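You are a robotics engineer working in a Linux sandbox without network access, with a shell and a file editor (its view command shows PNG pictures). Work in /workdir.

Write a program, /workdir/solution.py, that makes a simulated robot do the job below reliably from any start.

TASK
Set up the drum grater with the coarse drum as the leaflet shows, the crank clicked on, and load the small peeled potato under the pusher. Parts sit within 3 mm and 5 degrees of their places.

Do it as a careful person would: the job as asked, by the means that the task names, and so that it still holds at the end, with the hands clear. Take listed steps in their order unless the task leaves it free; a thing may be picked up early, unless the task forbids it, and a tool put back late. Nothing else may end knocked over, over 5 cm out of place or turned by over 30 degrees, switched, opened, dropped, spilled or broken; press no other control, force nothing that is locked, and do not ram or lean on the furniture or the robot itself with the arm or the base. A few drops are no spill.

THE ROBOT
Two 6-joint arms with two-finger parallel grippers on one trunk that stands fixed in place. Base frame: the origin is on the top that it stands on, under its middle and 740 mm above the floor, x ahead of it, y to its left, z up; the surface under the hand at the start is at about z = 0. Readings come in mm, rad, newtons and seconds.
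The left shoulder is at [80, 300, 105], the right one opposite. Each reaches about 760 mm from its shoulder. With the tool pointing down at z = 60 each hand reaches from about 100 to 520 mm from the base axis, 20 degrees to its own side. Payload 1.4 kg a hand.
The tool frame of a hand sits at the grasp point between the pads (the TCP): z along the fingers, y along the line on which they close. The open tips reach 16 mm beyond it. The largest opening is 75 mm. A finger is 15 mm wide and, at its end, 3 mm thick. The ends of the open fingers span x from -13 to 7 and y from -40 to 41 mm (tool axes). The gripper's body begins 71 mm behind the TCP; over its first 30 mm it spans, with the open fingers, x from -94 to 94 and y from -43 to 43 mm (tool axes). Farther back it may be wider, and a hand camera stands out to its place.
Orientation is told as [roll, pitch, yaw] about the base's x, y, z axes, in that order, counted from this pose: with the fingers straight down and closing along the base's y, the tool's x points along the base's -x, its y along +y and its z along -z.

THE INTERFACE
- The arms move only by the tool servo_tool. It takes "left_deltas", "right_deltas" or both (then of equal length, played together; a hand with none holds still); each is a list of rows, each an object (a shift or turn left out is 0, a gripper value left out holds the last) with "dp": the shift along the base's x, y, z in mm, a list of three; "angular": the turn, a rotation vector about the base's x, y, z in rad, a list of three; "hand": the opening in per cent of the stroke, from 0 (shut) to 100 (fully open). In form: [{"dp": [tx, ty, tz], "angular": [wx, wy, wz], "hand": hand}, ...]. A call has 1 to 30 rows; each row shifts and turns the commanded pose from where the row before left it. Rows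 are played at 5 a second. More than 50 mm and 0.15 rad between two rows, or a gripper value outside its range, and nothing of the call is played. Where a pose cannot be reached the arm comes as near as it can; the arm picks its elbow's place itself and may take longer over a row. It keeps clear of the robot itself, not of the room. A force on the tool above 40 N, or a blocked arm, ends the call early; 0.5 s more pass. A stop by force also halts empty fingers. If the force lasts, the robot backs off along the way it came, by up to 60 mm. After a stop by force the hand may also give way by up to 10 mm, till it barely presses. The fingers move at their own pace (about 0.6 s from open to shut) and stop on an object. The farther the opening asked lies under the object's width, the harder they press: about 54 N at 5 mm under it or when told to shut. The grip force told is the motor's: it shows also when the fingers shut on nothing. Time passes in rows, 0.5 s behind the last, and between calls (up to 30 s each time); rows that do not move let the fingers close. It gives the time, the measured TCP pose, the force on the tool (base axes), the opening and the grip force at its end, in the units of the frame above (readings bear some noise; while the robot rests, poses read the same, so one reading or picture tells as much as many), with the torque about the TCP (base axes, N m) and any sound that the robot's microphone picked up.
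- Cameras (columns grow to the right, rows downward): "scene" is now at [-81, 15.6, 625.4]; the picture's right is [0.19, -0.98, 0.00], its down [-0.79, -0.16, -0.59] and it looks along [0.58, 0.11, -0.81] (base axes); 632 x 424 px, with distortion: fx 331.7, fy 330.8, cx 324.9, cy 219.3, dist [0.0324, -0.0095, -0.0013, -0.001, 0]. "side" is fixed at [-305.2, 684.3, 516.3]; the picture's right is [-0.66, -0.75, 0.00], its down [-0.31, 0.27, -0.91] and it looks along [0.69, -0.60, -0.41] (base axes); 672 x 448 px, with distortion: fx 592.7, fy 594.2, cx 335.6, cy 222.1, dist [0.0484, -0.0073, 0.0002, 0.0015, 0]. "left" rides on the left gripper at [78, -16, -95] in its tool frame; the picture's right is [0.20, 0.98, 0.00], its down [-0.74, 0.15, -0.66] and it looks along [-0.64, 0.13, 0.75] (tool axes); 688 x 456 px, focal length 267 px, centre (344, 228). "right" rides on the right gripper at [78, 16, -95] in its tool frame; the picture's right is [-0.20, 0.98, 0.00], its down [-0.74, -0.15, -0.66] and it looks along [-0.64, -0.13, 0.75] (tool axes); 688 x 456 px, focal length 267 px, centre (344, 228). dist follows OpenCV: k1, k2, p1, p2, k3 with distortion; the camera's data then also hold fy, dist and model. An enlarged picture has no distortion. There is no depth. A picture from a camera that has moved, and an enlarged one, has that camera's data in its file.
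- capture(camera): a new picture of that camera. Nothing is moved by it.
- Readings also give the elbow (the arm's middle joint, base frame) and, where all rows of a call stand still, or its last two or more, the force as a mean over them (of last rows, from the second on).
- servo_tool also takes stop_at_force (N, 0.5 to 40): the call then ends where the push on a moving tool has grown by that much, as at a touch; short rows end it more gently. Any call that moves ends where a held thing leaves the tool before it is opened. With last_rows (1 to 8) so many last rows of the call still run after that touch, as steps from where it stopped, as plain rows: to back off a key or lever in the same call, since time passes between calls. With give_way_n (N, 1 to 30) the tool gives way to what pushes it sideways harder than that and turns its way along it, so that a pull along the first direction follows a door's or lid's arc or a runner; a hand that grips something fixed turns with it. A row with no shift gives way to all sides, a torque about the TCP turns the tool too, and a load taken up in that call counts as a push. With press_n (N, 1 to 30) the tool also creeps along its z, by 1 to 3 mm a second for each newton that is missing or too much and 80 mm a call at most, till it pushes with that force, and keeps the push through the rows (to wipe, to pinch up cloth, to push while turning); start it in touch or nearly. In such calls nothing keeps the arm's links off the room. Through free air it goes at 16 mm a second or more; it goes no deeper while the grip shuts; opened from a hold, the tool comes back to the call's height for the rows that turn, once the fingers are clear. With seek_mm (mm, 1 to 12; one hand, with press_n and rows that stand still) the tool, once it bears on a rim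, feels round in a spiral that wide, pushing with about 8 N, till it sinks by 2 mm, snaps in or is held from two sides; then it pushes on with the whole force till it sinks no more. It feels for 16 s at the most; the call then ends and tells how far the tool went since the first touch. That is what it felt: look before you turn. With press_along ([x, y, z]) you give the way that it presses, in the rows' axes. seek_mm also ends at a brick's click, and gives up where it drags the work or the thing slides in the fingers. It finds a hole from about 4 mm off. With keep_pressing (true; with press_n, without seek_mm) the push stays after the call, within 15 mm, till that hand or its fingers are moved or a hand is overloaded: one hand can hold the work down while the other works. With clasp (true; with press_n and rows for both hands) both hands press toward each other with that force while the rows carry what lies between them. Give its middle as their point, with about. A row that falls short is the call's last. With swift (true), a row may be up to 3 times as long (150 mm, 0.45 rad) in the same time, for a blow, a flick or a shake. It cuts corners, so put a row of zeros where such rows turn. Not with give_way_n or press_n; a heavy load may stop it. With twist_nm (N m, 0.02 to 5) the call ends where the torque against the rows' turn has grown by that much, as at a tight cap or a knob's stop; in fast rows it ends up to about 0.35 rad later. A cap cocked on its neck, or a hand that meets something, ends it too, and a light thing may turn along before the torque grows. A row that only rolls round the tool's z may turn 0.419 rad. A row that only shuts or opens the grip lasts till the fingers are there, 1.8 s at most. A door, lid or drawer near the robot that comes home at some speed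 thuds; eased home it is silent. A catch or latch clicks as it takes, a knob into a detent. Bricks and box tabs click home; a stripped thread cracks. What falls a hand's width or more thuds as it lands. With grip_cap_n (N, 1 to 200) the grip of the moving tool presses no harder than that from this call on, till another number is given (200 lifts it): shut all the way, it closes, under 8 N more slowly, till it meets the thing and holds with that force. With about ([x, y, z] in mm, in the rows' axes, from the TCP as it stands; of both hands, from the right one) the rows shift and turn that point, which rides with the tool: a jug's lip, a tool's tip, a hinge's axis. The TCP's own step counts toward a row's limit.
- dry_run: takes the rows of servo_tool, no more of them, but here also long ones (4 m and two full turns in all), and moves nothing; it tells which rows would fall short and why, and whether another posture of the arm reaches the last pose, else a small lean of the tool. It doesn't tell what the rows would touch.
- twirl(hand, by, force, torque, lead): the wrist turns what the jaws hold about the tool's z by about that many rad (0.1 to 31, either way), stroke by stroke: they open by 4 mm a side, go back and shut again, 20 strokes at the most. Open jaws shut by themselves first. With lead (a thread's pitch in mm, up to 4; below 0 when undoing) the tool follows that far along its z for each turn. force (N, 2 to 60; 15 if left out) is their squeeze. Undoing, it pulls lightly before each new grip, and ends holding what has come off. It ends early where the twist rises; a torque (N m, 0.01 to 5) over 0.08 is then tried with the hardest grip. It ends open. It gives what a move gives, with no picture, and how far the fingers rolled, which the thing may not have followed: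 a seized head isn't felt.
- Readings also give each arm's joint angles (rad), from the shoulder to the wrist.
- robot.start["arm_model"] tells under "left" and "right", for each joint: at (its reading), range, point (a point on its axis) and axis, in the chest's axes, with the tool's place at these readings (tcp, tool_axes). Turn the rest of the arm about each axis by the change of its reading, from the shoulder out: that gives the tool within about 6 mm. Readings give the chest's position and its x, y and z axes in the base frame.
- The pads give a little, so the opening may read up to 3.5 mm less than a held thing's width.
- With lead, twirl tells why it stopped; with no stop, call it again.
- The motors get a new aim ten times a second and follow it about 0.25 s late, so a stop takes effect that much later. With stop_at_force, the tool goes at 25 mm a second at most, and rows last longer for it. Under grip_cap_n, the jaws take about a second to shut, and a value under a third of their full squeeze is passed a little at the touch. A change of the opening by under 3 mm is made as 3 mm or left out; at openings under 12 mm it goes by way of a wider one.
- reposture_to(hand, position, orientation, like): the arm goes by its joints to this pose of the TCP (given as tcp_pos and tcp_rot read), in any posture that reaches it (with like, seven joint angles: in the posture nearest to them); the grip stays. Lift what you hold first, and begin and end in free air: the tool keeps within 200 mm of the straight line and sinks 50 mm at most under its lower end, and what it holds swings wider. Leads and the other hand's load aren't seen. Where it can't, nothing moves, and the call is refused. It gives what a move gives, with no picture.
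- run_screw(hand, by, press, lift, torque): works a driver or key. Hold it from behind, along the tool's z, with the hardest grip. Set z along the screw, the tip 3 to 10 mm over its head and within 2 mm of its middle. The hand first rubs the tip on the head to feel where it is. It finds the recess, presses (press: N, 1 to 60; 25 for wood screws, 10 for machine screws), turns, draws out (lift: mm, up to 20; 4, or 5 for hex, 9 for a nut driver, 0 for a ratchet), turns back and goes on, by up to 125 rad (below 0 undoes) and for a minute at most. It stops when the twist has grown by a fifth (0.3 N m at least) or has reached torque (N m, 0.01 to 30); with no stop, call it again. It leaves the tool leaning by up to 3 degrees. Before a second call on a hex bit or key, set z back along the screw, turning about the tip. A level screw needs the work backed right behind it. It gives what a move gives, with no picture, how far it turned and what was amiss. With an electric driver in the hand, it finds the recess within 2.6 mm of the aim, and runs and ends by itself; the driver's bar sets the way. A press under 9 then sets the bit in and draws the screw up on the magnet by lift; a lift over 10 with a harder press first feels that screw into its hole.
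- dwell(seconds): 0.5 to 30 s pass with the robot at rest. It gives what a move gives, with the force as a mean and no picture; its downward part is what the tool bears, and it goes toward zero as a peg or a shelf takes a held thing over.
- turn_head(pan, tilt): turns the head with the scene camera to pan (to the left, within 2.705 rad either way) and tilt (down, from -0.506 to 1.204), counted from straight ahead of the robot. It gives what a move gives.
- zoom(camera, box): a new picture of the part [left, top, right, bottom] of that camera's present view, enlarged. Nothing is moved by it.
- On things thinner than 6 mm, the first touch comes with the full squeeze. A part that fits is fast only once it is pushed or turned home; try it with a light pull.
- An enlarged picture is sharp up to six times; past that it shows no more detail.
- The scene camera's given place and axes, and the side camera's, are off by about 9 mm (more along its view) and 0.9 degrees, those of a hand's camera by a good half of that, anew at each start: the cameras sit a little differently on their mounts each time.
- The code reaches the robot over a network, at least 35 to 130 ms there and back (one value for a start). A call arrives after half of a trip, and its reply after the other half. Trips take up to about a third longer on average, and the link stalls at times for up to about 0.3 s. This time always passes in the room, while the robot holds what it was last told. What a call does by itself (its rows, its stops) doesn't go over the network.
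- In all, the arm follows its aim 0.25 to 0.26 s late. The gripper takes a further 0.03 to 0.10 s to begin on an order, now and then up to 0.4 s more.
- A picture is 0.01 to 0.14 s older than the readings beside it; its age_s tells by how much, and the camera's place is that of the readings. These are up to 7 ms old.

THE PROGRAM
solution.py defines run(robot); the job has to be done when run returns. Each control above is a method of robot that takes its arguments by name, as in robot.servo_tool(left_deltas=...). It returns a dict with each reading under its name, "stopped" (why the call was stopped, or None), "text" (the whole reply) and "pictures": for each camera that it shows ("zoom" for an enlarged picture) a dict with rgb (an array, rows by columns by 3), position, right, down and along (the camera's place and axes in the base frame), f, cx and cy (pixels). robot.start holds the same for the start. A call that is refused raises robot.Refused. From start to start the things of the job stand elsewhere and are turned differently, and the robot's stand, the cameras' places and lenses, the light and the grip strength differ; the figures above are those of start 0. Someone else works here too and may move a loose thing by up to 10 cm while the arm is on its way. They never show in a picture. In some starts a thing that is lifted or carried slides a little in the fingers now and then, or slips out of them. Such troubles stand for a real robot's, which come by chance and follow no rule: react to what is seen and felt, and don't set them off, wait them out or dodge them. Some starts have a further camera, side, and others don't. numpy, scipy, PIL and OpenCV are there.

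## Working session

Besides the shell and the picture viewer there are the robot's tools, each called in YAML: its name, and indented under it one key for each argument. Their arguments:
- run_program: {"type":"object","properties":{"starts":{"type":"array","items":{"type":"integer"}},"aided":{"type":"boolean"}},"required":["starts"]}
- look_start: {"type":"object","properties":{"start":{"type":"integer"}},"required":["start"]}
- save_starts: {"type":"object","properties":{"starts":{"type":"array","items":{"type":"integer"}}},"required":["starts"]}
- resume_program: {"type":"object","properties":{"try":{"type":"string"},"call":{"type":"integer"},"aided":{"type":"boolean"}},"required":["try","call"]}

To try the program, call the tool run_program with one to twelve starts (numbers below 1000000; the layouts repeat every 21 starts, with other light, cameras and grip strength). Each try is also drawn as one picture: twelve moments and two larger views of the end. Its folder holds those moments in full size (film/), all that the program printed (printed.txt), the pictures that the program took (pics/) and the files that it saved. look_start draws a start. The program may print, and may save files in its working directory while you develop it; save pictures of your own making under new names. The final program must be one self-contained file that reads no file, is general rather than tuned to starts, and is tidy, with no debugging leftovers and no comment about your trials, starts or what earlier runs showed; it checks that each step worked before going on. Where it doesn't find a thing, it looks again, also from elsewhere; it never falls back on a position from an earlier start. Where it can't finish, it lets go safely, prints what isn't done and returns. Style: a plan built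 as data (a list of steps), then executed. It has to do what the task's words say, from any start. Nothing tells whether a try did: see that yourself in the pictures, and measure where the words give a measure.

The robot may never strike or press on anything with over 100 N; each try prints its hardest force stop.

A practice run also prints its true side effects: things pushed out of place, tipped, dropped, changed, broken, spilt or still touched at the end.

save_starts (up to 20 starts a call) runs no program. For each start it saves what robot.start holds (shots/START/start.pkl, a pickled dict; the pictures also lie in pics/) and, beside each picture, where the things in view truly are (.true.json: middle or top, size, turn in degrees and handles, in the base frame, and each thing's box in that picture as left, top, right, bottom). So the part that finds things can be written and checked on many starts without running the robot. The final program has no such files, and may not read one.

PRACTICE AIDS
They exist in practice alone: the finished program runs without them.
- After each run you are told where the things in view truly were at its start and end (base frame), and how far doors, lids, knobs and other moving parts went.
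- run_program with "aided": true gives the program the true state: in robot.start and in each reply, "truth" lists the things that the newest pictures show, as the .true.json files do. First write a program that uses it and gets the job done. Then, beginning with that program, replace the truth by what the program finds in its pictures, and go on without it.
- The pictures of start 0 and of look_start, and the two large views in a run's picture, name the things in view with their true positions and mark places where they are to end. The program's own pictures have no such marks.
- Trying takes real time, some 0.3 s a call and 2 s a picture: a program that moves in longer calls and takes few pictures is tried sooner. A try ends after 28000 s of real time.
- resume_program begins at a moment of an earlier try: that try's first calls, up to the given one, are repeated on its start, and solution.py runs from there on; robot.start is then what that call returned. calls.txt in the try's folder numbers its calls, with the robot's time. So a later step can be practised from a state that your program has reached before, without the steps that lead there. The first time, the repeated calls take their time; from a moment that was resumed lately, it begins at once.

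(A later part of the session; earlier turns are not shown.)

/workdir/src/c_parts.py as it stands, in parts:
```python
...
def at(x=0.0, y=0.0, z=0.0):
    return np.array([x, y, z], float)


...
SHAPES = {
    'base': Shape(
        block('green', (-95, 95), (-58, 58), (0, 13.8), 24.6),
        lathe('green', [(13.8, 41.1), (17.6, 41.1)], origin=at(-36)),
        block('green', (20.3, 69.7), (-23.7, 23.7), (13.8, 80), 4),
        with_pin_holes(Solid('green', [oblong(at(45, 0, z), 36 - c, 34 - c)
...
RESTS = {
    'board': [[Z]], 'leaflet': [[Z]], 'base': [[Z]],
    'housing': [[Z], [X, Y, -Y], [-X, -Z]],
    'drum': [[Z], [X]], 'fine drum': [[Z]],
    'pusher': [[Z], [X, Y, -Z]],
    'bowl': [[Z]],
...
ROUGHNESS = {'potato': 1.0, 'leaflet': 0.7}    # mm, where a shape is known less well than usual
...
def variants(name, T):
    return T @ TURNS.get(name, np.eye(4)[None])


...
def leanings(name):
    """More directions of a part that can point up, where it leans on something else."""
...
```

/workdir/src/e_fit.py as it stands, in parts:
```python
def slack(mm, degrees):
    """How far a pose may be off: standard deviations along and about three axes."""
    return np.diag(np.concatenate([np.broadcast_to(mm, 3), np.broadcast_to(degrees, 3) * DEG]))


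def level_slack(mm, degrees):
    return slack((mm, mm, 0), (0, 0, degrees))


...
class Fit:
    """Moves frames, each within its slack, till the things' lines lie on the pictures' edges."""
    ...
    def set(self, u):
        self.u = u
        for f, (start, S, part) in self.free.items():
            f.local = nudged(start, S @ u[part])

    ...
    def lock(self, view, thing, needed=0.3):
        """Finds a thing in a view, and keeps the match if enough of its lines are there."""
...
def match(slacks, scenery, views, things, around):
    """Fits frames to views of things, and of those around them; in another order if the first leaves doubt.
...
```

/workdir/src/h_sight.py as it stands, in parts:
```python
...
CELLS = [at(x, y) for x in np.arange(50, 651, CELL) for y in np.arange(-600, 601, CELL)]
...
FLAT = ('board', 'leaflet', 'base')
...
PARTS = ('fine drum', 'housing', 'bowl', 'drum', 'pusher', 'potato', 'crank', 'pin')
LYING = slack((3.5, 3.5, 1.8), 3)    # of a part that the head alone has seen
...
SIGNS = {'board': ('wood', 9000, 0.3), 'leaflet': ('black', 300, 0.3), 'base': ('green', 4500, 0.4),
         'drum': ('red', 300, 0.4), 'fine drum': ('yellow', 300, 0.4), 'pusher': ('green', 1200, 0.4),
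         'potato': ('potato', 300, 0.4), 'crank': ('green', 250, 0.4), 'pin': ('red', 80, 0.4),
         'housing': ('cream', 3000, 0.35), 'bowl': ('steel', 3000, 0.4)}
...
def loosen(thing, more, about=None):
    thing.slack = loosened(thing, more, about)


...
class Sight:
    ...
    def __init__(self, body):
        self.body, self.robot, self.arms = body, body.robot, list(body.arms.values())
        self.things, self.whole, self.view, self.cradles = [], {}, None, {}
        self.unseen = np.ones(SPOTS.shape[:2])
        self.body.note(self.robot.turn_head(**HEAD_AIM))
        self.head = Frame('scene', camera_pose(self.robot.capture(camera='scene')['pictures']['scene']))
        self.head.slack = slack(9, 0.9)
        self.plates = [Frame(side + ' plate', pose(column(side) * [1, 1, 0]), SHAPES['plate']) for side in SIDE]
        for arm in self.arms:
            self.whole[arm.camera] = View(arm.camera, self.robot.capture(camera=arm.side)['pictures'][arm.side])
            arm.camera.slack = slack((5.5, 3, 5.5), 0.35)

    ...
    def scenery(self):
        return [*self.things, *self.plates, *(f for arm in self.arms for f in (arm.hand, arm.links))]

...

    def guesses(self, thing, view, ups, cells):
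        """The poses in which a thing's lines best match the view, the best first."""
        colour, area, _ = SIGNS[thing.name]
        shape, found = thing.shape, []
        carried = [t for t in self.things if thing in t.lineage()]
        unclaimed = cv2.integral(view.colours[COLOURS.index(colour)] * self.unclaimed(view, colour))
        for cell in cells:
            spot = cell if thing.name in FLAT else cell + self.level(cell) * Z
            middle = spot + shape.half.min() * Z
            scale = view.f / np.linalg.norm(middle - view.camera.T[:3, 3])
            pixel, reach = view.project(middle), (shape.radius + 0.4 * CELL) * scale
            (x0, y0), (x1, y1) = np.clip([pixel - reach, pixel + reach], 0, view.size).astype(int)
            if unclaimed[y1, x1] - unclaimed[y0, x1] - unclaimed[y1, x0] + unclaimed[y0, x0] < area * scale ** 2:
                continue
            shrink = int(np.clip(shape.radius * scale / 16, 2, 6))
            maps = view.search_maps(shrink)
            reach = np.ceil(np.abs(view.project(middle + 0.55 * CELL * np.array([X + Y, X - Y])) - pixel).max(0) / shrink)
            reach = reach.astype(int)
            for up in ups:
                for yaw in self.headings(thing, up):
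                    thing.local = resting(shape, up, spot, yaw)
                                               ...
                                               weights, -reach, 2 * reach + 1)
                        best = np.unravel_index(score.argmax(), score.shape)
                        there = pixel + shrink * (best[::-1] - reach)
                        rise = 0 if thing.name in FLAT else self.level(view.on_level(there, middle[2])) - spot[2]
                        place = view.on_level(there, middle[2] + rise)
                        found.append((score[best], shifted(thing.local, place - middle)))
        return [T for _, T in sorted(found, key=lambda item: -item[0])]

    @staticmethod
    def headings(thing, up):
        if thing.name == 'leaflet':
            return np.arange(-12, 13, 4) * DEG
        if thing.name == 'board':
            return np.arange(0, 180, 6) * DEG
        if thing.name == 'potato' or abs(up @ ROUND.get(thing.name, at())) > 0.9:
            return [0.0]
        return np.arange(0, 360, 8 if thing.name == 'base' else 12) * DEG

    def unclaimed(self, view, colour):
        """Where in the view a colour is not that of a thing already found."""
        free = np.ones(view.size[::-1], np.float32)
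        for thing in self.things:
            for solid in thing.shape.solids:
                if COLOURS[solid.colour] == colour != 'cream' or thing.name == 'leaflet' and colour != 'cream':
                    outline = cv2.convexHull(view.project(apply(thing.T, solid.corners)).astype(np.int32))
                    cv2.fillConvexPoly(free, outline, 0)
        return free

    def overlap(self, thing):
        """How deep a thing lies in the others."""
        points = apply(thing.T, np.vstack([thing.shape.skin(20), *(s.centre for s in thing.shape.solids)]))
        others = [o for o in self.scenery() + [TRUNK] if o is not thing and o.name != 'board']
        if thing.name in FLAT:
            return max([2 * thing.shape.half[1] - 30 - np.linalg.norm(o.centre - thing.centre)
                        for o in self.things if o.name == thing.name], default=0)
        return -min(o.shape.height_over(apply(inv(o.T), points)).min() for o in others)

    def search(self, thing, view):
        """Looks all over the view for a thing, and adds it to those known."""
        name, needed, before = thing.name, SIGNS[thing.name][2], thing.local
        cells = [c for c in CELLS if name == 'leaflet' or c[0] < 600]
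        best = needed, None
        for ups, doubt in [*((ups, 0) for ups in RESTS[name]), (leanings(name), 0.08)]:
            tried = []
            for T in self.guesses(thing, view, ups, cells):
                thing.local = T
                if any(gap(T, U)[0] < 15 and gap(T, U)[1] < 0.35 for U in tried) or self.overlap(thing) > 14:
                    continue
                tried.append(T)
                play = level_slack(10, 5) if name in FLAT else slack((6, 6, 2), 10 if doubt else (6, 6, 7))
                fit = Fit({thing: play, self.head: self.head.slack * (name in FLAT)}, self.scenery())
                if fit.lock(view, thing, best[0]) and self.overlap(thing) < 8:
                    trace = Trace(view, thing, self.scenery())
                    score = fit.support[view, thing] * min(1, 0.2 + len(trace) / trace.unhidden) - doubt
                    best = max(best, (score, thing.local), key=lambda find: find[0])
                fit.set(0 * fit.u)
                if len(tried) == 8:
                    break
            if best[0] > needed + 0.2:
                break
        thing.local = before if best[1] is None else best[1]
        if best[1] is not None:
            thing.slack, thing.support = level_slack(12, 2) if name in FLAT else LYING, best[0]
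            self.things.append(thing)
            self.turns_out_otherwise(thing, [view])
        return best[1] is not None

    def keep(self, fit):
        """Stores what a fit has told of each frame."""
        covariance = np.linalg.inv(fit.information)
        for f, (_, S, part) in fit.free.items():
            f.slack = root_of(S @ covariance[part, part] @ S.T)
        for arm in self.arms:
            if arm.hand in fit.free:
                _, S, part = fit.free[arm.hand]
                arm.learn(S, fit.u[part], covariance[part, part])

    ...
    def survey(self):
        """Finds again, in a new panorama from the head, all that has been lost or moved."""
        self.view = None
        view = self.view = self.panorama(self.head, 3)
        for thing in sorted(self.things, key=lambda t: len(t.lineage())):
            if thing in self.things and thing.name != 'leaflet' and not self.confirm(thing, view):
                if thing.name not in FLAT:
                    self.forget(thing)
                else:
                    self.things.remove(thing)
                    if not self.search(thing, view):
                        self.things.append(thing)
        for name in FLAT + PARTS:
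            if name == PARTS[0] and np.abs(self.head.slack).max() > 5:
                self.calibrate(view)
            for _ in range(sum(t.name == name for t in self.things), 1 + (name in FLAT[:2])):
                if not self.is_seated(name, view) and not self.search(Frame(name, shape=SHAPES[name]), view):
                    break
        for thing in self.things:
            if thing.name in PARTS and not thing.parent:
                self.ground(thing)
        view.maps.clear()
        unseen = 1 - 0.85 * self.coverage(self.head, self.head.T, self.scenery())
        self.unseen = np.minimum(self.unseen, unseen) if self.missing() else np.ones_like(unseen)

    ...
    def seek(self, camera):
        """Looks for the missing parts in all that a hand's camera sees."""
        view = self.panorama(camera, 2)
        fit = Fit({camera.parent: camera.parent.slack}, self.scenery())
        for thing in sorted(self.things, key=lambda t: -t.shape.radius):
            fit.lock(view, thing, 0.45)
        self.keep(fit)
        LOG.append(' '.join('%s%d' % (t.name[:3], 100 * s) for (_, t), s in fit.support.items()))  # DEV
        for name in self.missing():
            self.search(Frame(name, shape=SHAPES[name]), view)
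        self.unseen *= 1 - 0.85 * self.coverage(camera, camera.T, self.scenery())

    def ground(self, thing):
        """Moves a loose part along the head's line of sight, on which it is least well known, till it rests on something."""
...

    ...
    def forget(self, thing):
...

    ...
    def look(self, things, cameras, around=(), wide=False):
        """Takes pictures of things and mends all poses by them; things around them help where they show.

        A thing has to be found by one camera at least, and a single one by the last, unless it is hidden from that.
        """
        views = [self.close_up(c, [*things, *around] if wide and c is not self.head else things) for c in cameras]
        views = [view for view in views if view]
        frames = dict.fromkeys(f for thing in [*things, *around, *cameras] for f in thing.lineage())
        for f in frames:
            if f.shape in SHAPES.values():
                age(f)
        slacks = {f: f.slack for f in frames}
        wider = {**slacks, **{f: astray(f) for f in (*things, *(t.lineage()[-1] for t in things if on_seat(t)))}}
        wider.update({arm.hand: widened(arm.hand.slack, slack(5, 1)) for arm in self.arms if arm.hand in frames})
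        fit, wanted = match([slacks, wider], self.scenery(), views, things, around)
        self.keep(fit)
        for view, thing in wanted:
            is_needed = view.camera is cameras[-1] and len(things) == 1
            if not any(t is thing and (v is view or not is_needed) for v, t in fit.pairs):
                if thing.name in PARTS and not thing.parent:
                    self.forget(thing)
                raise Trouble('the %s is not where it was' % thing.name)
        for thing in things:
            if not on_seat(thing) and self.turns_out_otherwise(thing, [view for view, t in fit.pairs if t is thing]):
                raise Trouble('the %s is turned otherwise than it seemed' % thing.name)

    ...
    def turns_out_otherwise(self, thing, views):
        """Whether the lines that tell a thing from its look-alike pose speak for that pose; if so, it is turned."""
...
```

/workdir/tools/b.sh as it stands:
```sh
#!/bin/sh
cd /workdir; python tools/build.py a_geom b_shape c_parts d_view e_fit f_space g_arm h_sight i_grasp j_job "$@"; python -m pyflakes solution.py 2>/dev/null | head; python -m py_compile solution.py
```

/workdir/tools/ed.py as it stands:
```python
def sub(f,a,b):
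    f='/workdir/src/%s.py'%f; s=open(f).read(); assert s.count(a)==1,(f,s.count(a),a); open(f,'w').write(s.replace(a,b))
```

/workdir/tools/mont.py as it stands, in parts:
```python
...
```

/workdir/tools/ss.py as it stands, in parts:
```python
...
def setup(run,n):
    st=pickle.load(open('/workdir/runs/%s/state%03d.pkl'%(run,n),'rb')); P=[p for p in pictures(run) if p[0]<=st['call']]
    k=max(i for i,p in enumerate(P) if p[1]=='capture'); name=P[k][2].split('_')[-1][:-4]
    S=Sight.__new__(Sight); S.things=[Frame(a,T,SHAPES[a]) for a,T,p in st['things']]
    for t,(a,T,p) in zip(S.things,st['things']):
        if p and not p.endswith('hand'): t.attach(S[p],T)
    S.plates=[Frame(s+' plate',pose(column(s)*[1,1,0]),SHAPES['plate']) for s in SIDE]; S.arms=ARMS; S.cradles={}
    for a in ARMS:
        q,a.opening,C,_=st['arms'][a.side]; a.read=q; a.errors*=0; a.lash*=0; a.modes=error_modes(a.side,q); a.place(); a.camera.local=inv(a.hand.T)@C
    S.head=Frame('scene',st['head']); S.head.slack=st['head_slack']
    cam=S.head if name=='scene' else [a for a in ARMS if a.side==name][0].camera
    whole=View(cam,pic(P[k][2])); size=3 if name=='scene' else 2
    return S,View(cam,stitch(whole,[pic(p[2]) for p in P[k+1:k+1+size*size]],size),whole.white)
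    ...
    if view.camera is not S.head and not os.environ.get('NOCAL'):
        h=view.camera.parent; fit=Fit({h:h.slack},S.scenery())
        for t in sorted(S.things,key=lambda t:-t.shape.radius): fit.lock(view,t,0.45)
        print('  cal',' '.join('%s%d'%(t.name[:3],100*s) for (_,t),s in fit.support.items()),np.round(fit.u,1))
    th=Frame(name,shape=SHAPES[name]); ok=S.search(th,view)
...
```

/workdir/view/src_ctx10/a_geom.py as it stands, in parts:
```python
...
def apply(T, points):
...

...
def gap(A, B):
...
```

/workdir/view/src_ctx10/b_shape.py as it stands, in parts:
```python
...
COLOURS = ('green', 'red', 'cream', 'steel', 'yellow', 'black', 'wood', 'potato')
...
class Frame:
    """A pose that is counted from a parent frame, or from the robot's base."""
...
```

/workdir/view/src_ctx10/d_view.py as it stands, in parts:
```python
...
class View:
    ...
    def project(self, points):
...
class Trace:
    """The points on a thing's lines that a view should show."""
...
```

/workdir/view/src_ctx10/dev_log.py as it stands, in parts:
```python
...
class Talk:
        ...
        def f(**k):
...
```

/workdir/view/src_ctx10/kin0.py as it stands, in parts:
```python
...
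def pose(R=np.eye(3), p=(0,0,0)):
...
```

View /workdir/view/m.jpg

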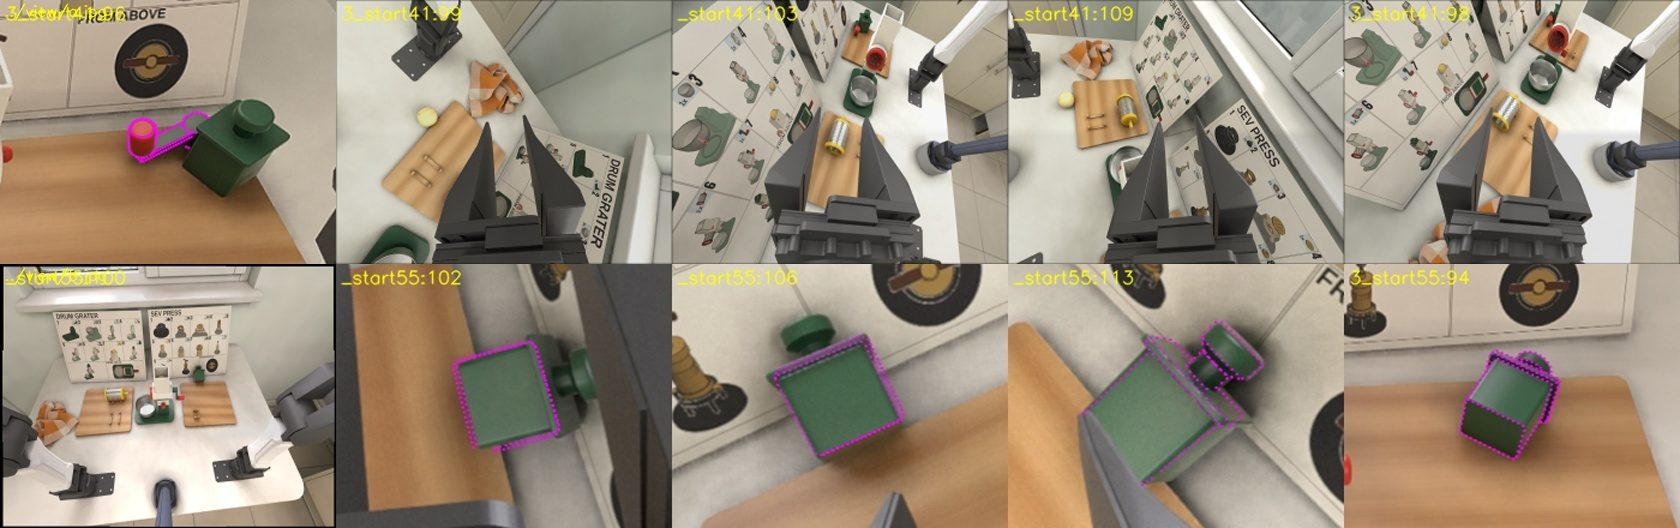

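```bash
cd /workdir/tools; export OMP_NUM_THREADS=1; python - <<'E'
from ed import sub
s=open('/workdir/src/h_sight.py').read()
a=s.index('    def unclaimed(self, view, colour):'); b=s.index('    def overlap(self, thing):')
s=s[:a]+'''    @staticmethod
    def claimed(view, things, colour):
        """Where in the view a colour may be that of these things; a leaflet claims all but its foot."""
        mask = np.zeros(view.size[::-1], np.uint8)
        for thing in things:
            for solid in thing.shape.solids if colour != 'cream' else ():
                corners = solid.corners + (thing.name == 'leaflet') * (solid.corners[:, 2:] < 50) * at(43, 0, 85)
                if COLOURS[solid.colour] == colour or thing.name == 'leaflet':
                    cv2.fillConvexPoly(mask, cv2.convexHull(view.project(apply(thing.T, corners)).astype(np.int32)), 1)
        return mask

    def spill(self, thing, view, unclaimed):
        """How much of a thing's telling colour shows close round it, for the area that it covers."""
        colour = SIGNS[thing.name][0]
        if thing.name in FLAT or colour in ('cream', 'steel'):
            return 0.0
        own, scale = self.claimed(view, [thing], colour), view.f / np.linalg.norm(thing.centre - view.camera.T[:3, 3])
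        inner, outer = (cv2.dilate(own, np.ones((2 * int(mm * scale) + 3,) * 2, np.uint8)) for mm in (1.5, 20))
        return min(float(unclaimed[outer > inner].sum()) / max(np.count_nonzero(own), 1), 0.25)

'''+s[b:]
a=s.index('    def search(self, thing, view):'); b=s.index('    def keep(self, fit):')
s=s[:a]+'''    def is_refuted(self, thing):
        """Whether a close look has shown nothing where a thing is taken to lie."""
        return any(name == thing.name and gap(T, U)[0] < 12 and gap(T, U)[1] < 0.3
                   for name, U in self.refuted for T in variants(name, thing.T))

    def finds(self, thing, view, ups, tilt, unclaimed):
        """A few poses in which a thing shows in the view with these directions up: their worth, support and pose."""
        is_flat, tried = thing.name in FLAT, []
        for T in self.guesses(thing, view, ups, unclaimed):
            thing.local = T
            if any(gap(T, U)[0] < 15 and gap(T, U)[1] < 0.35 for U in tried) or self.overlap(thing) > 14:
                continue
            tried.append(T)
            play = level_slack(10, 5) if is_flat else slack((6, 6, 2), (tilt, tilt, 7))
            fit = Fit({thing: play, self.head: self.head.slack * is_flat}, self.scenery())
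            if fit.lock(view, thing, SIGNS[thing.name][2]) and self.overlap(thing) < 8:
                trace = Trace(view, thing, self.scenery())
                support = fit.support[view, thing] * min(1, 0.2 + len(trace) / trace.unhidden)
                worth = support - 0.12 * self.is_refuted(thing) - 0.012 * (tilt - 6)
                if worth > SIGNS[thing.name][2]:
                    yield worth - self.spill(thing, view, unclaimed), support, thing.local
            fit.set(0 * fit.u)
            if len(tried) == 8:
                break

    def search(self, thing, view):
        """Looks all over the view for a thing, in its usual poses first, and adds it to those known."""
        (colour, _, needed), before, found = SIGNS[thing.name], thing.local, []
        unclaimed = view.colours[COLOURS.index(colour)] * (1 - self.claimed(view, self.things, colour))
        for ups, tilt in [*((ups, 6) for ups in RESTS[thing.name]), (leanings(thing.name), 10)]:
            if all(worth < needed + 0.2 for worth, *_ in found):
                found += self.finds(thing, view, ups, tilt, unclaimed)
        _, thing.support, thing.local = max(found, key=lambda find: find[0], default=(0, thing.support, before))
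        if found:
            thing.slack = level_slack(12, 2) if thing.name in FLAT else LYING
            self.things.append(thing)
            self.turns_out_otherwise(thing, [view])
        return bool(found)

'''+s[b:]
open('/workdir/src/h_sight.py','w').write(s)
sub('h_sight','''    def guesses(self, thing, view, ups, cells):
        """The poses in which a thing's lines best match the view, the best first."""
        colour, area, _ = SIGNS[thing.name]
        shape, found = thing.shape, []
''','''    def guesses(self, thing, view, ups, unclaimed):
        """The poses in which a thing's lines best match the view where enough of its colour is, the best first."""
        shape, area, sums, found = thing.shape, SIGNS[thing.name][1], cv2.integral(unclaimed), []
''')
sub('h_sight','''        unclaimed = cv2.integral(view.colours[COLOURS.index(colour)] * self.unclaimed(view, colour))
        for cell in cells:
''','''        for cell in (c for c in CELLS if thing.name == 'leaflet' or c[0] < 600):
''')
sub('h_sight',"unclaimed[y1, x1] - unclaimed[y0, x1] - unclaimed[y1, x0] + unclaimed[y0, x0]","sums[y1, x1] - sums[y0, x1] - sums[y1, x0] + sums[y0, x0]")
sub('h_sight',"self.things, self.whole, self.view, self.cradles = [], {}, None, {}","self.things, self.whole, self.view, self.cradles, self.refuted = [], {}, None, {}, []")
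sub('h_sight',"""                if thing.name in PARTS and not thing.parent:
                    self.forget(thing)
                raise""","""                if thing.name in PARTS and not thing.parent:
                    self.refuted.append((thing.name, before[thing]))
                    self.forget(thing)
                raise""")
sub('h_sight',"        slacks = {f: f.slack for f in frames}\n","        slacks, before = {f: f.slack for f in frames}, {thing: thing.T for thing in things}\n")
sub('h_sight',"""        fit = Fit({camera.parent: camera.parent.slack}, self.scenery())
        for thing in sorted(self.things, key=lambda t: -t.shape.radius):
            fit.lock(view, thing, 0.45)
        self.keep(fit)
""","""        known = [t for t in self.things if t.name not in ROUGHNESS]
        fit, _ = match([{f: f.slack for f in (camera.parent, *known)}], self.scenery(), [view], [], known)
        self.keep(fit)
""")
s=open('ss.py').read()
s=s.replace("""h=view.camera.parent; fit=Fit({h:h.slack},S.scenery())
        for t in sorted(S.things,key=lambda t:-t.shape.radius): fit.lock(view,t,0.45)""","""h=view.camera.parent; known=[t for t in S.things if t.name not in ROUGHNESS]
        for t in known: loosen(t,level_slack(1.5,0.5))
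        fit,_=match([{f:f.slack for f in (h,*known)}],S.scenery(),[view],[],known)""").replace("np.round(fit.u,1))","np.round(fit.u[:6],1))").replace("S.cradles={}","S.cradles={}; S.refuted=[]")
open('ss.py','w').write(s)
E
(O=a python ss.py crank:033_start41:96 crank:033_start41:99 crank:033_start41:103 crank:033_start41:109 crank:033_start41:98 & O=b python ss.py pusher:033_start55:100 pusher:033_start55:102 pusher:033_start55:106 pusher:033_start55:113 pusher:033_start55:94 >/tmp/o; wait; cat /tmp/o); python mont.py /workdir/view/m.jpg 1 1 ../view/a.jpg ../view/b.jpg
```

```text
crank:033_start41:96 scene was None now (array([ 408., -443.,   31.]), array([0.94, 0.07, 0.33]), np.float64(0.43)) 43s
  cal boa66 bas54 bow54 [-0.9 -0.3  0.8 -0.7  0.1 -0.1]
crank:033_start41:99 right was [ 246. -104.    8.] now False 25s
  cal boa44 boa71 bas64 hou62 fin39 dru64 bow71 pus59 pin21 [-0.1 -0.   0.5  0.2 -0.1  0.1]
crank:033_start41:103 left was [ 392. -600.   12.] now False 27s
  cal boa82 fin70 bow86 [ 0.  -0.2  0.7 -0.1  0.3  0.4]
crank:033_start41:109 right was None now False 26s
  cal boa41 boa71 bas64 hou57 fin43 dru66 bow69 pus44 pin56 [ 0.2  0.1  0.5 -0.1 -0.1  0.2]
crank:033_start41:98 left was None now (array([ 407., -440.,   32.]), array([ 0.95, -0.01,  0.32]), np.float64(0.43)) 35s
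pusher:033_start55:100 scene was None now (array([ 490., -216.,   42.]), array([0.03, 0.92, 0.4 ]), np.float64(0.6)) 17s
  cal boa61 boa79 bas58 hou70 fin69 bow71 cra60 [-0.3 -0.1 -0.1 -0.1  0.2  0.1]
pusher:033_start55:102 right was [ 479. -218.   32.] now (array([ 497., -217.,   31.]), array([-0.02,  0.9 ,  0.43]), np.float64(0.61)) 13s
  cal boa55 hou72 cra42 pin52 [ 0.4 -0.2 -0.2  0.4 -0.1  0.2]
pusher:033_start55:106 right was [ 490. -216.   27.] now (array([ 500., -217.,   31.]), array([-0.02,  0.9 ,  0.44]), np.float64(0.6)) 11s
  cal boa57 boa75 bas67 hou51 fin66 bow68 cra58 [-0.4  0.2  0.  -0.2  0.3  0. ]
pusher:033_start55:113 right was [ 494. -219.   41.] now (array([ 494., -219.,   39.]), array([ 0.91, -0.17,  0.39]), np.float64(0.51)) 10s
pusher:033_start55:94 scene was [ 426. -254.   36.] now (array([ 425., -254.,   37.]), array([-0.  ,  1.  ,  0.08]), np.float64(0.62)) 7s
```

View /workdir/view/m.jpg

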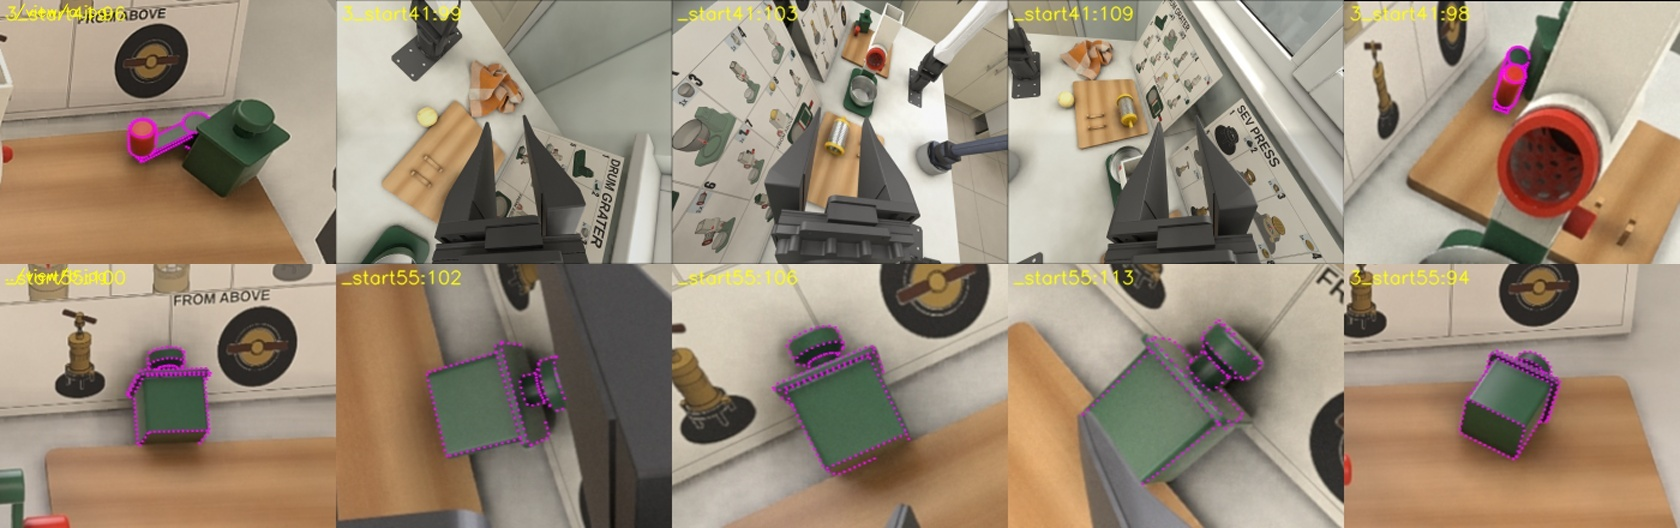

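```bash
cd /workdir/tools; export OMP_NUM_THREADS=1; cat > t36.py <<'E'
# first surveys again, from scratch for the parts; then a second instance of each (false finds)
from ss import *
for run in sys.argv[1:]:
    S,view=setup(run,1); old={t.name:t for t in S.things if t.name in PARTS}; S.things=[t for t in S.things if t.name in FLAT]; out=[]; t0=time.time()
    for name in PARTS:
        th=Frame(name,shape=SHAPES[name]); ok=S.search(th,view)
        if ok: S.ground(th)
        if ok and name in old:
            d=np.linalg.norm(th.centre-old[name].centre); a=np.degrees(np.arccos(np.clip(max((variants(name,th.T)[:,:3,:3]*old[name].T[:3,:3]).sum((1,2))/2-0.5),-1,1)))
            out.append('%s%d'%(name[:3],100*th.support)+('(!%.0fmm %.0fdeg)'%(d,a) if d>4 or a>10 and name!='potato' else ''))
        else: out.append('%s:%s/%s'%(name[:3],ok,name in old))
    t1=time.time(); out.append('| FP')
    for name in ('drum','pusher','potato','crank','pin','bowl'):
        th=Frame(name,shape=SHAPES[name])
        if S.search(th,view): S.things.remove(th); out.append('%s%d%s'%(name[:3],100*th.support,np.round(th.centre).astype(int).tolist()))
    print(run,*out,'%.0fs %.0fs'%(t1-t0,time.time()-t1),flush=True)
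E
(timeout 560 python t36.py 033_start41 033_start55 033_start59 030_start45 >/tmp/o1 & timeout 560 python t36.py 033_start56 033_start58 029_start47 029_start54 >/tmp/o2; wait); cat /tmp/o1 /tmp/o2
```

```text
033_start41 fin62 hou68 bow80 dru66 pus70 pot68 cra60 pin53 | FP cra46[453, 100, 21] pin71[434, 16, 33] bow72[354, 190, 33] 20s 44s
033_start55 fin61 hou67 bow75 dru66 pus69 pot56 cra64 pin61 | FP bow51[407, 347, 33] 17s 51s
033_start59 fin63 hou78 bow73 dru65 pus67 pot66 cra59 pin53 | FP pin48[530, 118, 37] bow53[275, -301, 57] 50s 50s
030_start45 fin61 hou66 bow81 dru70 pus73 pot54 cra60 pin50 | FP pin52[463, 35, 20] bow61[344, 179, 52] 23s 54s
033_start56 fin58 hou71 bow74 dru65 pus63 pot:False/False cra55 pin57 | FP bow60[407, 347, 33] 50s 32s
033_start58 fin61 hou66 bow81 dru65 pus42 pot50 cra57 pin54 | FP pin56[443, 301, 21] bow70[339, 194, 33] 64s 42s
029_start47 fin64 hou73 bow81 dru65 pus:False/False pot78 cra58 pin68 | FP cra50[251, -435, 26] bow56[28, 521, 46] 68s 62s
029_start54 fin60 hou68 bow83 dru62 pus61 pot75 cra60 pin51 | FP pin58[461, -14, 6] bow72[355, 193, 33] 30s 34s
```

```bash
cd /workdir/tools; export OMP_NUM_THREADS=1; python - <<'E'
from ed import sub
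sub('h_sight','''    def claimed(view, things, colour):
        """Where in the view a colour may be that of these things; a leaflet claims all but its foot."""
        mask = np.zeros(view.size[::-1], np.uint8)
        for thing in things:
            for solid in thing.shape.solids if colour != 'cream' else ():
                corners = solid.corners + (thing.name == 'leaflet') * (solid.corners[:, 2:] < 50) * at(43, 0, 85)
''','''    def claimed(view, things, sought):
        """Where in the view these things may show the colour of the one sought; a tall one may cover a leaflet's foot."""
        mask, colour = np.zeros(view.size[::-1], np.uint8), SIGNS[sought][0]
        for thing in things:
            foot = at(43, 0, 85) * (thing.name == 'leaflet' and sought in ('pusher', 'drum'))
            for solid in thing.shape.solids if colour != 'cream' else ():
                corners = solid.corners + (solid.corners[:, 2:] < 50) * foot
''')
sub('h_sight','''        colour = SIGNS[thing.name][0]
        if thing.name in FLAT or colour in ('cream', 'steel'):
            return 0.0
        own, scale = self.claimed(view, [thing], colour), view.f / np.linalg.norm(thing.centre - view.camera.T[:3, 3])
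''','''        if thing.name in (*FLAT, 'housing', 'bowl'):
            return 0.0
        own, scale = self.claimed(view, [thing], thing.name), view.f / np.linalg.norm(thing.centre - view.camera.T[:3, 3])
''')
sub('h_sight',"self.claimed(view, self.things, colour))","self.claimed(view, self.things, thing.name))")
E
(timeout 500 python t36.py 033_start41 033_start59 >/tmp/o1 & timeout 500 python t36.py 033_start58 029_start54 >/tmp/o2; wait); cat /tmp/o1 /tmp/o2; ./b.sh dev_log dev_d2 dev_run
```

```text
033_start41 fin62 hou68 bow80 dru66 pus70 pot68 cra60 pin53 | FP bow72[354, 190, 33] 19s 13s
033_start59 fin63 hou78 bow73 dru65 pus67 pot66 cra59 pin53 | FP bow53[275, -301, 57] 30s 27s
033_start58 fin61 hou66 bow81 dru65 pus42 pot50 cra57 pin54 | FP bow70[339, 194, 33] 40s 9s
029_start54 fin60 hou68 bow83 dru62 pus61 pot75 cra60 pin51 | FP bow72[355, 193, 33] 30s 11s
```

run_program:
  starts: [0,1,2,8,41]
  aided: true

```text
start 0: the program ran to its end; ended at 2494 s after 1626 calls; force stops 0; side effects: dg housing was dropped, not set down; dg pusher was dropped, not set down; dg bowl was dropped, not set down; picture: runs/034_start0/film.png
truly, at the start (base frame, mm): drum grater base middle [289.0, 38.0, 52.0], turned 10.0 degrees; small steel bowl middle [406.0, 346.0, 35.0], turned -90.0 degrees; grater housing middle [433.0, -146.0, 88.0], turned -128.0 degrees; locking pin middle [282.0, -155.0, 31.0], turned -79.0 degrees; coarse grating drum middle [303.0, 216.0, 41.0], turned 91.0 degrees; small peeled potato middle [190.0, 336.0, 20.0], turned 83.0 degrees; potato pusher middle [398.0, -300.0, 47.0], turned -83.0 degrees; grater crank middle [315.0, -275.0, 21.0], turned 7.0 degrees; fine grating drum middle [408.0, 216.0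, 41.0], turned 91.0 degrees; drum board middle [358.0, 274.0, 12.0], turned -90.0 degrees; housing board middle [361.0, -211.0, 13.0], turned -83.0 degrees; drum grater leaflet middle [602.0, 294.0, 133.0], turned -93.0 degrees; sev press leaflet middle [607.0, -173.0, 133.0], turned -90.0 degrees; orange napkin middle [324.0, 519.0, 17.0], its own corners [[425.0, 587.0, 1.0], [378.0, 512.0, 1.0], [258.0, 430.0, 1.0], [213.0, 533.0, 1.0]], 28% lying open
truly, at the end (base frame, mm): drum grater base middle [273.0, 31.0, 52.0], turned -92.0 degrees; small steel bowl middle [475.0, 266.0, 35.0], turned -126.0 degrees; grater housing middle [90.0, -138.0, 31.0], turned 95.0 degrees; locking pin middle [243.0, -165.0, 20.0], turned -97.0 degrees; coarse grating drum middle [409.0, -25.0, 28.0], turned -39.0 degrees; small peeled potato middle [200.0, 339.0, 20.0], turned 78.0 degrees; potato pusher middle [475.0, 60.0, 28.0], turned -148.0 degrees; grater crank middle [280.0, -160.0, 26.0], turned -119.0 degrees; orange napkin middle [324.0, 519.0, 17.0], its own corners [[425.0, 587.0, 1.0], [378.0, 512.0, 1.0], [258.0, 430.0, 1.0], [213.0, 533.0, 1.0]], 28% lying open

start 1: the program ran to its end; ended at 1855 s after 1515 calls; force stops 0; side effects: dg pusher was dropped, not set down; dg bowl was dropped, not set down; dg housing was dropped, not set down; picture: runs/034_start1/film.png
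truly, at the start (base frame, mm): drum grater base middle [211.0, -136.0, 52.0], turned -21.0 degrees; small steel bowl middle [356.0, 196.0, 35.0], turned -90.0 degrees; grater housing middle [375.0, -325.0, 88.0], turned -78.0 degrees; locking pin middle [231.0, -310.0, 31.0], turned -88.0 degrees; coarse grating drum middle [253.0, 66.0, 41.0], turned 90.0 degrees; small peeled potato middle [173.0, 69.0, 23.0], turned -172.0 degrees; potato pusher middle [354.0, -474.0, 47.0], turned -118.0 degrees; grater crank middle [244.0, -433.0, 21.0], turned -2.0 degrees; orange napkin middle [274.0, 369.0, 17.0], its own corners [[375.0, 437.0, 1.0], [328.0, 362.0, 1.0], [208.0, 280.0, 1.0], [163.0, 383.0, 1.0]], 28% lying open; drum grater leaflet middle [549.0, 140.0, 133.0], turned -89.0 degrees; drum board middle [308.0, 124.0, 12.0], turned -90.0 degrees; fine grating drum middle [358.0, 66.0, 41.0], turned 90.0 degrees; housing board middle [300.0, -376.0, 13.0], turned -92.0 degrees
truly, at the end (base frame, mm): drum grater base middle [239.0, -125.0, 52.0], turned -93.0 degrees; small steel bowl middle [429.0, 208.0, 34.0], turned -158.0 degrees; grater housing middle [256.0, 330.0, 33.0], turned 112.0 degrees; locking pin middle [227.0, -311.0, 29.0], turned -98.0 degrees; coarse grating drum middle [432.0, -88.0, 28.0], turned 169.0 degrees; small peeled potato middle [372.0, -36.0, 22.0], turned 46.0 degrees; potato pusher middle [121.0, 19.0, 28.0], turned 118.0 degrees; grater crank middle [246.0, -431.0, 21.0], turned -3.0 degrees; orange napkin middle [268.0, 373.0, 11.0], its own corners [[374.0, 437.0, 1.0], [329.0, 362.0, 1.0], [205.0, 276.0, 1.0], [156.0, 386.0, 1.0]], 29% lying open; housing board middle [300.0, -377.0, 13.0], turned -92.0 degrees

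start 2: the program did not end by itself; ended at 1240 s after 695 calls; force stops 0; side effects: dg pusher was dropped, not set down; picture: runs/034_start2/film.png
truly, at the start (base frame, mm): drum grater base middle [216.0, 25.0, 52.0], turned 21.0 degrees; small steel bowl middle [306.0, 346.0, 35.0], turned -90.0 degrees; grater housing middle [341.0, -181.0, 88.0], turned -57.0 degrees; locking pin middle [187.0, -165.0, 31.0], turned -87.0 degrees; coarse grating drum middle [203.0, 216.0, 41.0], turned 90.0 degrees; small peeled potato middle [196.0, 344.0, 31.0], turned -70.0 degrees; potato pusher middle [341.0, -385.0, 42.0], turned 131.0 degrees; grater crank middle [204.0, -288.0, 21.0], turned 0.0 degrees; drum grater leaflet middle [521.0, 268.0, 133.0], turned -91.0 degrees; fine grating drum middle [308.0, 216.0, 41.0], turned 90.0 degrees; sev press leaflet middle [507.0, -173.0, 133.0], turned -90.0 degrees; drum board middle [258.0, 274.0, 12.0], turned -90.0 degrees; housing board middle [258.0, -230.0, 13.0], turned -90.0 degrees; orange napkin middle [224.0, 519.0, 17.0], its own corners [[325.0, 587.0, 1.0], [278.0, 512.0, 1.0], [158.0, 430.0, 1.0], [113.0, 533.0, 1.0]], 28% lying open
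truly, at the end (base frame, mm): drum grater base middle [246.0, 23.0, 52.0], turned -89.0 degrees; small steel bowl middle [306.0, 346.0, 35.0], turned -90.0 degrees; grater housing middle [336.0, -175.0, 88.0], turned -60.0 degrees; locking pin middle [186.0, -165.0, 31.0], turned -86.0 degrees; coarse grating drum middle [203.0, 216.0, 41.0], turned 90.0 degrees; small peeled potato middle [196.0, 344.0, 31.0], turned -70.0 degrees; potato pusher middle [392.0, -239.0, 35.0], turned -4.0 degrees; grater crank middle [187.0, -401.0, 11.0], turned -9.0 degrees; orange napkin middle [224.0, 519.0, 17.0], its own corners [[325.0, 587.0, 1.0], [278.0, 512.0, 1.0], [158.0, 430.0, 1.0], [113.0, 533.0, 1.0]], 28% lying open; sev press leaflet middle [512.0, -172.0, 133.0], turned -89.0 degrees; housing board middle [257.0, -230.0, 13.0], turned -90.0 degrees; fine grating drum middle [308.0, 216.0, 41.0], turned 90.0 degrees; drum board middle [258.0, 274.0, 12.0], turned -90.0 degrees
truly, parts that move: window handle turns from 0 (shut) to 90 (open) degrees: 0 at the start, 0 to 0 on the way, 0 at the end

start 8: the program ran to its end; ended at 2802 s after 1737 calls; force stops 0; side effects: dg housing is still touched; dg housing was dropped, not set down; dg bowl was dropped, not set down; dg pusher was dropped, not set down; picture: runs/034_start8/film.png
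truly, at the start (base frame, mm): drum grater base middle [250.0, -138.0, 52.0], turned -86.0 degrees; small steel bowl middle [359.0, 184.0, 34.0], turned -91.0 degrees; grater housing middle [408.0, -125.0, 41.0], turned 121.0 degrees; locking pin middle [231.0, -318.0, 31.0], turned -88.0 degrees; coarse grating drum middle [253.0, 57.0, 41.0], turned 46.0 degrees; small peeled potato middle [171.0, 210.0, 20.0], turned 20.0 degrees; potato pusher middle [397.0, -537.0, 42.0], turned 14.0 degrees; grater crank middle [244.0, -441.0, 21.0], turned -2.0 degrees; sev press leaflet middle [557.0, -323.0, 133.0], turned -90.0 degrees; orange napkin middle [274.0, 369.0, 17.0], its own corners [[375.0, 436.0, 1.0], [328.0, 362.0, 1.0], [208.0, 280.0, 1.0], [163.0, 383.0, 1.0]], 28% lying open; housing board middle [300.0, -385.0, 13.0], turned -92.0 degrees; drum grater leaflet middle [557.0, 176.0, 133.0], turned -86.0 degrees; drum board middle [310.0, 114.0, 12.0], turned -91.0 degrees; fine grating drum middle [358.0, 55.0, 41.0], turned 46.0 degrees
truly, at the end (base frame, mm): drum grater base middle [250.0, -138.0, 52.0], turned -86.0 degrees; small steel bowl middle [414.0, 47.0, 52.0], turned -87.0 degrees; grater housing middle [217.0, -25.0, 95.0], turned 108.0 degrees; locking pin middle [239.0, -408.0, 17.0], turned -78.0 degrees; coarse grating drum middle [395.0, -66.0, 28.0], turned 109.0 degrees; small peeled potato middle [166.0, -14.0, 20.0], turned 29.0 degrees; potato pusher middle [136.0, 96.0, 37.0], turned -40.0 degrees; grater crank middle [362.0, -353.0, 21.0], turned 82.0 degrees; fine grating drum middle [359.0, 58.0, 41.0], turned 18.0 degrees; drum board middle [312.0, 118.0, 12.0], turned -93.0 degrees; orange napkin middle [274.0,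 369.0, 17.0], its own corners [[375.0, 436.0, 1.0], [328.0, 362.0, 1.0], [208.0, 280.0, 1.0], [163.0, 383.0, 1.0]], 28% lying open; housing board middle [299.0, -382.0, 13.0], turned -92.0 degrees; drum grater leaflet middle [557.0, 176.0, 133.0], turned -86.0 degrees; sev press leaflet middle [557.0, -323.0, 133.0], turned -90.0 degrees
truly, parts that move: window handle turns from 0 (shut) to 90 (open) degrees: 0 at the start, 0 to 0 on the way, 0 at the end

start 41: the program did not end by itself; ended at 830 s after 436 calls; force stops 0; side effects: none; picture: runs/034_start41/film.png
truly, at the start (base frame, mm): drum grater base middle [322.0, -148.0, 52.0], turned -175.0 degrees; small steel bowl middle [353.0, 189.0, 34.0], turned -91.0 degrees; grater housing middle [390.0, -316.0, 88.0], turned -88.0 degrees; locking pin middle [248.0, -325.0, 31.0], turned -86.0 degrees; coarse grating drum middle [247.0, 62.0, 41.0], turned 45.0 degrees; small peeled potato middle [169.0, 160.0, 21.0], turned -109.0 degrees; potato pusher middle [380.0, -484.0, 47.0], turned -61.0 degrees; grater crank middle [266.0, -448.0, 21.0], turned 0.0 degrees; orange napkin middle [274.0, 369.0, 17.0], its own corners [[375.0, 436.0, 1.0], [328.0, 362.0, 1.0], [208.0, 280.0, 1.0], [163.0, 383.0, 1.0]], 28% lying open; drum grater leaflet middle [540.0, 173.0, 133.0], turned -90.0 degrees; drum board middle [303.0, 118.0, 12.0], turned -91.0 degrees; fine grating drum middle [352.0, 59.0, 41.0], turned 45.0 degrees; housing board middle [319.0, -389.0, 13.0], turned -90.0 degrees
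truly, at the end (base frame, mm): drum grater base middle [307.0, -141.0, 52.0], turned -89.0 degrees; small steel bowl middle [353.0, 189.0, 34.0], turned -91.0 degrees; grater housing middle [387.0, -314.0, 88.0], turned -89.0 degrees; locking pin middle [248.0, -325.0, 31.0], turned -86.0 degrees; coarse grating drum middle [247.0, 62.0, 41.0], turned 45.0 degrees; small peeled potato middle [169.0, 160.0, 21.0], turned -109.0 degrees; potato pusher middle [420.0, -382.0, 36.0], turned -54.0 degrees; grater crank middle [265.0, -448.0, 21.0], turned 0.0 degrees; fine grating drum middle [352.0, 59.0, 41.0], turned 45.0 degrees; drum board middle [303.0, 118.0, 12.0], turned -91.0 degrees; drum grater leaflet middle [540.0, 173.0, 133.0], turned -90.0 degrees; housing board middle [319.0, -389.0, 13.0], turned -90.0 degrees; orange napkin middle [274.0, 369.0, 17.0], its own corners [[375.0, 436.0, 1.0], [328.0, 362.0, 1.0], [208.0, 280.0, 1.0], [163.0, 383.0, 1.0]], 28% lying open
```

```bash
cd /workdir/runs; free -m; dmesg 2>/dev/null | tail -3; cat /sys/fs/cgroup/memory.events 2>/dev/null | tr '\n' ' '; for s in 2 41; do echo == $s; tail -n 4 034_start$s/log.txt | cut -c1-200; tail -n 3 034_start$s/printed.txt | cut -c1-200; done; for s in 0 1 2 8 41; do echo == $s $(tail -n1 034_start$s/log.txt | grep -o 'MB.*'); grep -h 'CYCLE' 034_start$s/log.txt | sed 's/.*CYCLE //; s/tries /t/' | tr '\n' ';'; echo; done
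```

```text
               total        used        free      shared  buff/cache   available
Mem:            3984         286        3759          13         126        3698
Swap:              0           0           0
== 2
            ~~^^^^^^^^^^
ValueError: <<run_path>.Frame object at 0x7fc731bcd550> is not in list

  [693 1230s 1911r] look_about
== 41
            ~~^^^^^^^^^^
ValueError: <<run_path>.Frame object at 0x7fe23bce5130> is not in list

  [433 816s 1119r] look_about
== 0 MB 2381 cpu 685
housing 0 t1 ok 33s;housing 1 t1 ok 49s;housing 2 t1 ok 123s;crank 0 t1 ok 47s;crank 1 t2 ok 132s;crank 2 t1 ok 72s;bowl 0 t1 ok 41s;bowl 1 t1 ok 52s;bowl 2 t6 FAILED 8s;potato 0 t1 ok 74s;potato 1 t1 ok 36s;potato 2 t1 ok 36s;pin 0 t6 FAILED 646s;pusher 0 t1 ok 38s;pusher 1 t1 ok 117s;pusher 2 t1 ok 52s;drum 0 t1 ok 40s;drum 1 t1 ok 56s;drum 2 t1 ok 47s;housing 0 t1 ok 36s;housing 1 t3 ok 171s;housing 2 t6 FAILED 219s;
== 1 MB 568 cpu 573
pusher 0 t1 ok 46s;pusher 1 t1 ok 130s;pusher 2 t1 ok 123s;drum 0 t1 ok 39s;drum 1 t1 ok 51s;drum 2 t1 ok 44s;housing 0 t1 ok 48s;housing 1 t1 ok 113s;housing 2 t1 ok 115s;crank 0 t6 FAILED 38s;pusher 0 t6 FAILED 29s;pin 0 t6 FAILED 29s;drum 0 t6 FAILED 50s;housing 0 t1 ok 5s;housing 1 t6 FAILED 7s;bowl 0 t1 ok 85s;bowl 1 t1 ok 41s;bowl 2 t1 ok 42s;potato 0 t1 ok 44s;potato 1 t1 ok 54s;potato 2 t1 ok 49s;bowl 0 t1 ok 30s;bowl 1 t1 ok 42s;bowl 2 t1 ok 37s;potato 0 t1 ok 62s;potato 1 t1 ok 51s;potato 2 t1 ok 50s;
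== 2
crank 0 t2 ok 76s;crank 1 t1 ok 70s;crank 2 t2 ok 141s;pusher 0 t1 ok 38s;pusher 1 t2 ok 105s;
== 8 MB 595 cpu 902
crank 0 t1 ok 68s;crank 1 t1 ok 50s;crank 2 t1 ok 127s;bowl 0 t1 ok 36s;bowl 1 t6 FAILED 144s;potato 0 t1 ok 77s;potato 1 t1 ok 49s;potato 2 t1 ok 60s;pin 0 t1 ok 107s;pin 1 t1 ok 177s;pin 2 t2 ok 214s;pusher 0 t1 ok 38s;pusher 1 t1 ok 117s;pusher 2 t2 ok 245s;drum 0 t1 ok 44s;drum 1 t1 ok 57s;drum 2 t1 ok 52s;housing 0 t1 ok 108s;housing 1 t1 ok 160s;housing 2 t6 FAILED 600s;
== 41
pusher 0 t1 ok 44s;
```

```bash
cd /workdir/runs; tail -n 22 034_start41/log.txt | cut -c1-220; for s in 0 1 2 8 41; do echo == $s; grep -h 'Error' 034_start$s/log.txt | sed 's/0x[0-9a-f]*//' | sort | uniq -c; grep -h 'TROUBLE' 034_start$s/log.txt | sed 's/.*TROUBLE //' | cut -c1-110 | sort | uniq -c; done
```

```text
  [424 794s 1097r] look_about
    . news 40.8 of 93
    [431 805s 1109r] CRASH Traceback (most recent call last):
  File "solution.py", line 2769, in g
    try: return f(self,*a,**k)
                ~^^^^^^^^^^^^^
  File "solution.py", line 2286, in look_about
    self.sight.seek(arm.camera)
    ~~~~~~~~~~~~~~~^^^^^^^^^^^^
  File "solution.py", line 2838, in seek
    _seek(self,camera); COUNT[0]+=1; draw(LAST.pop(),[(t,1) for t in self.things],self.scenery(),'seek'); dump(self); say('seek',COUNT[0],camera.name,'missing',self.missing())
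    ~~~~~^^^^^^^^^^^^^
  File "solution.py", line 1723, in seek
    fit, _ = match([{f: f.slack for f in (camera.parent, *known)}], self.scenery(), [view], [], known)
             ~~~~~^^^^^^^^^^^^^^^^^^^^^^^^^^^^^^^^^^^^^^^^^^^^^^^^^^^^^^^^^^^^^^^^^^^^^^^^^^^^^^^^^^^^
  File "solution.py", line 2796, in match
    views=[(ix(v.camera),v.f,v.middle+0.5,v.white,cv2.imencode('.jpg',v.rgb,[cv2.IMWRITE_JPEG_QUALITY,97,cv2.IMWRITE_JPEG_SAMPLING_FACTOR,cv2.IMWRITE_JPEG_SAMPLING_FACTOR_444])[1]) for v in views]),open('look%03d.pkl'%CO
            ~~^^^^^^^^^^
ValueError: <<run_path>.Frame object at 0x7fe23bce5130> is not in list

  [433 816s 1119r] look_about
== 0
     24 ValueError: <<run_path>.Frame object at > is not in list
      1 a move ended early: right hand out of reach, approached as far as the arm can: row 2 (row 2: the arm would mee
      1 a move ended early: right hand out of reach, approached as far as the arm can: row 3 (row 3: the arm would mee
      2 a move ended early: right hand out of reach, approached as far as the arm can: row 4 (row 4: the arm would mee
      1 a move ended early: right hand out of reach, approached as far as the arm can: row 6 (row 6: the arm would mee
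      1 a move ended early: right hand out of reach, approached as far as the arm can: row 8 (row 8: the arm would mee
      1 the crank is not where it was
      1 the right arm finds no free way
== 1
     25 there is no place to set the housing down
== 2
     15 ValueError: <<run_path>.Frame object at > is not in list
      1 the pusher is not where it was
      1 the pusher is turned otherwise than it seemed
      1 the right hand cannot reach there
== 8
      3 the bowl is not where it was
      1 the pin is not where it was
== 41
     18 ValueError: <<run_path>.Frame object at > is not in list
```

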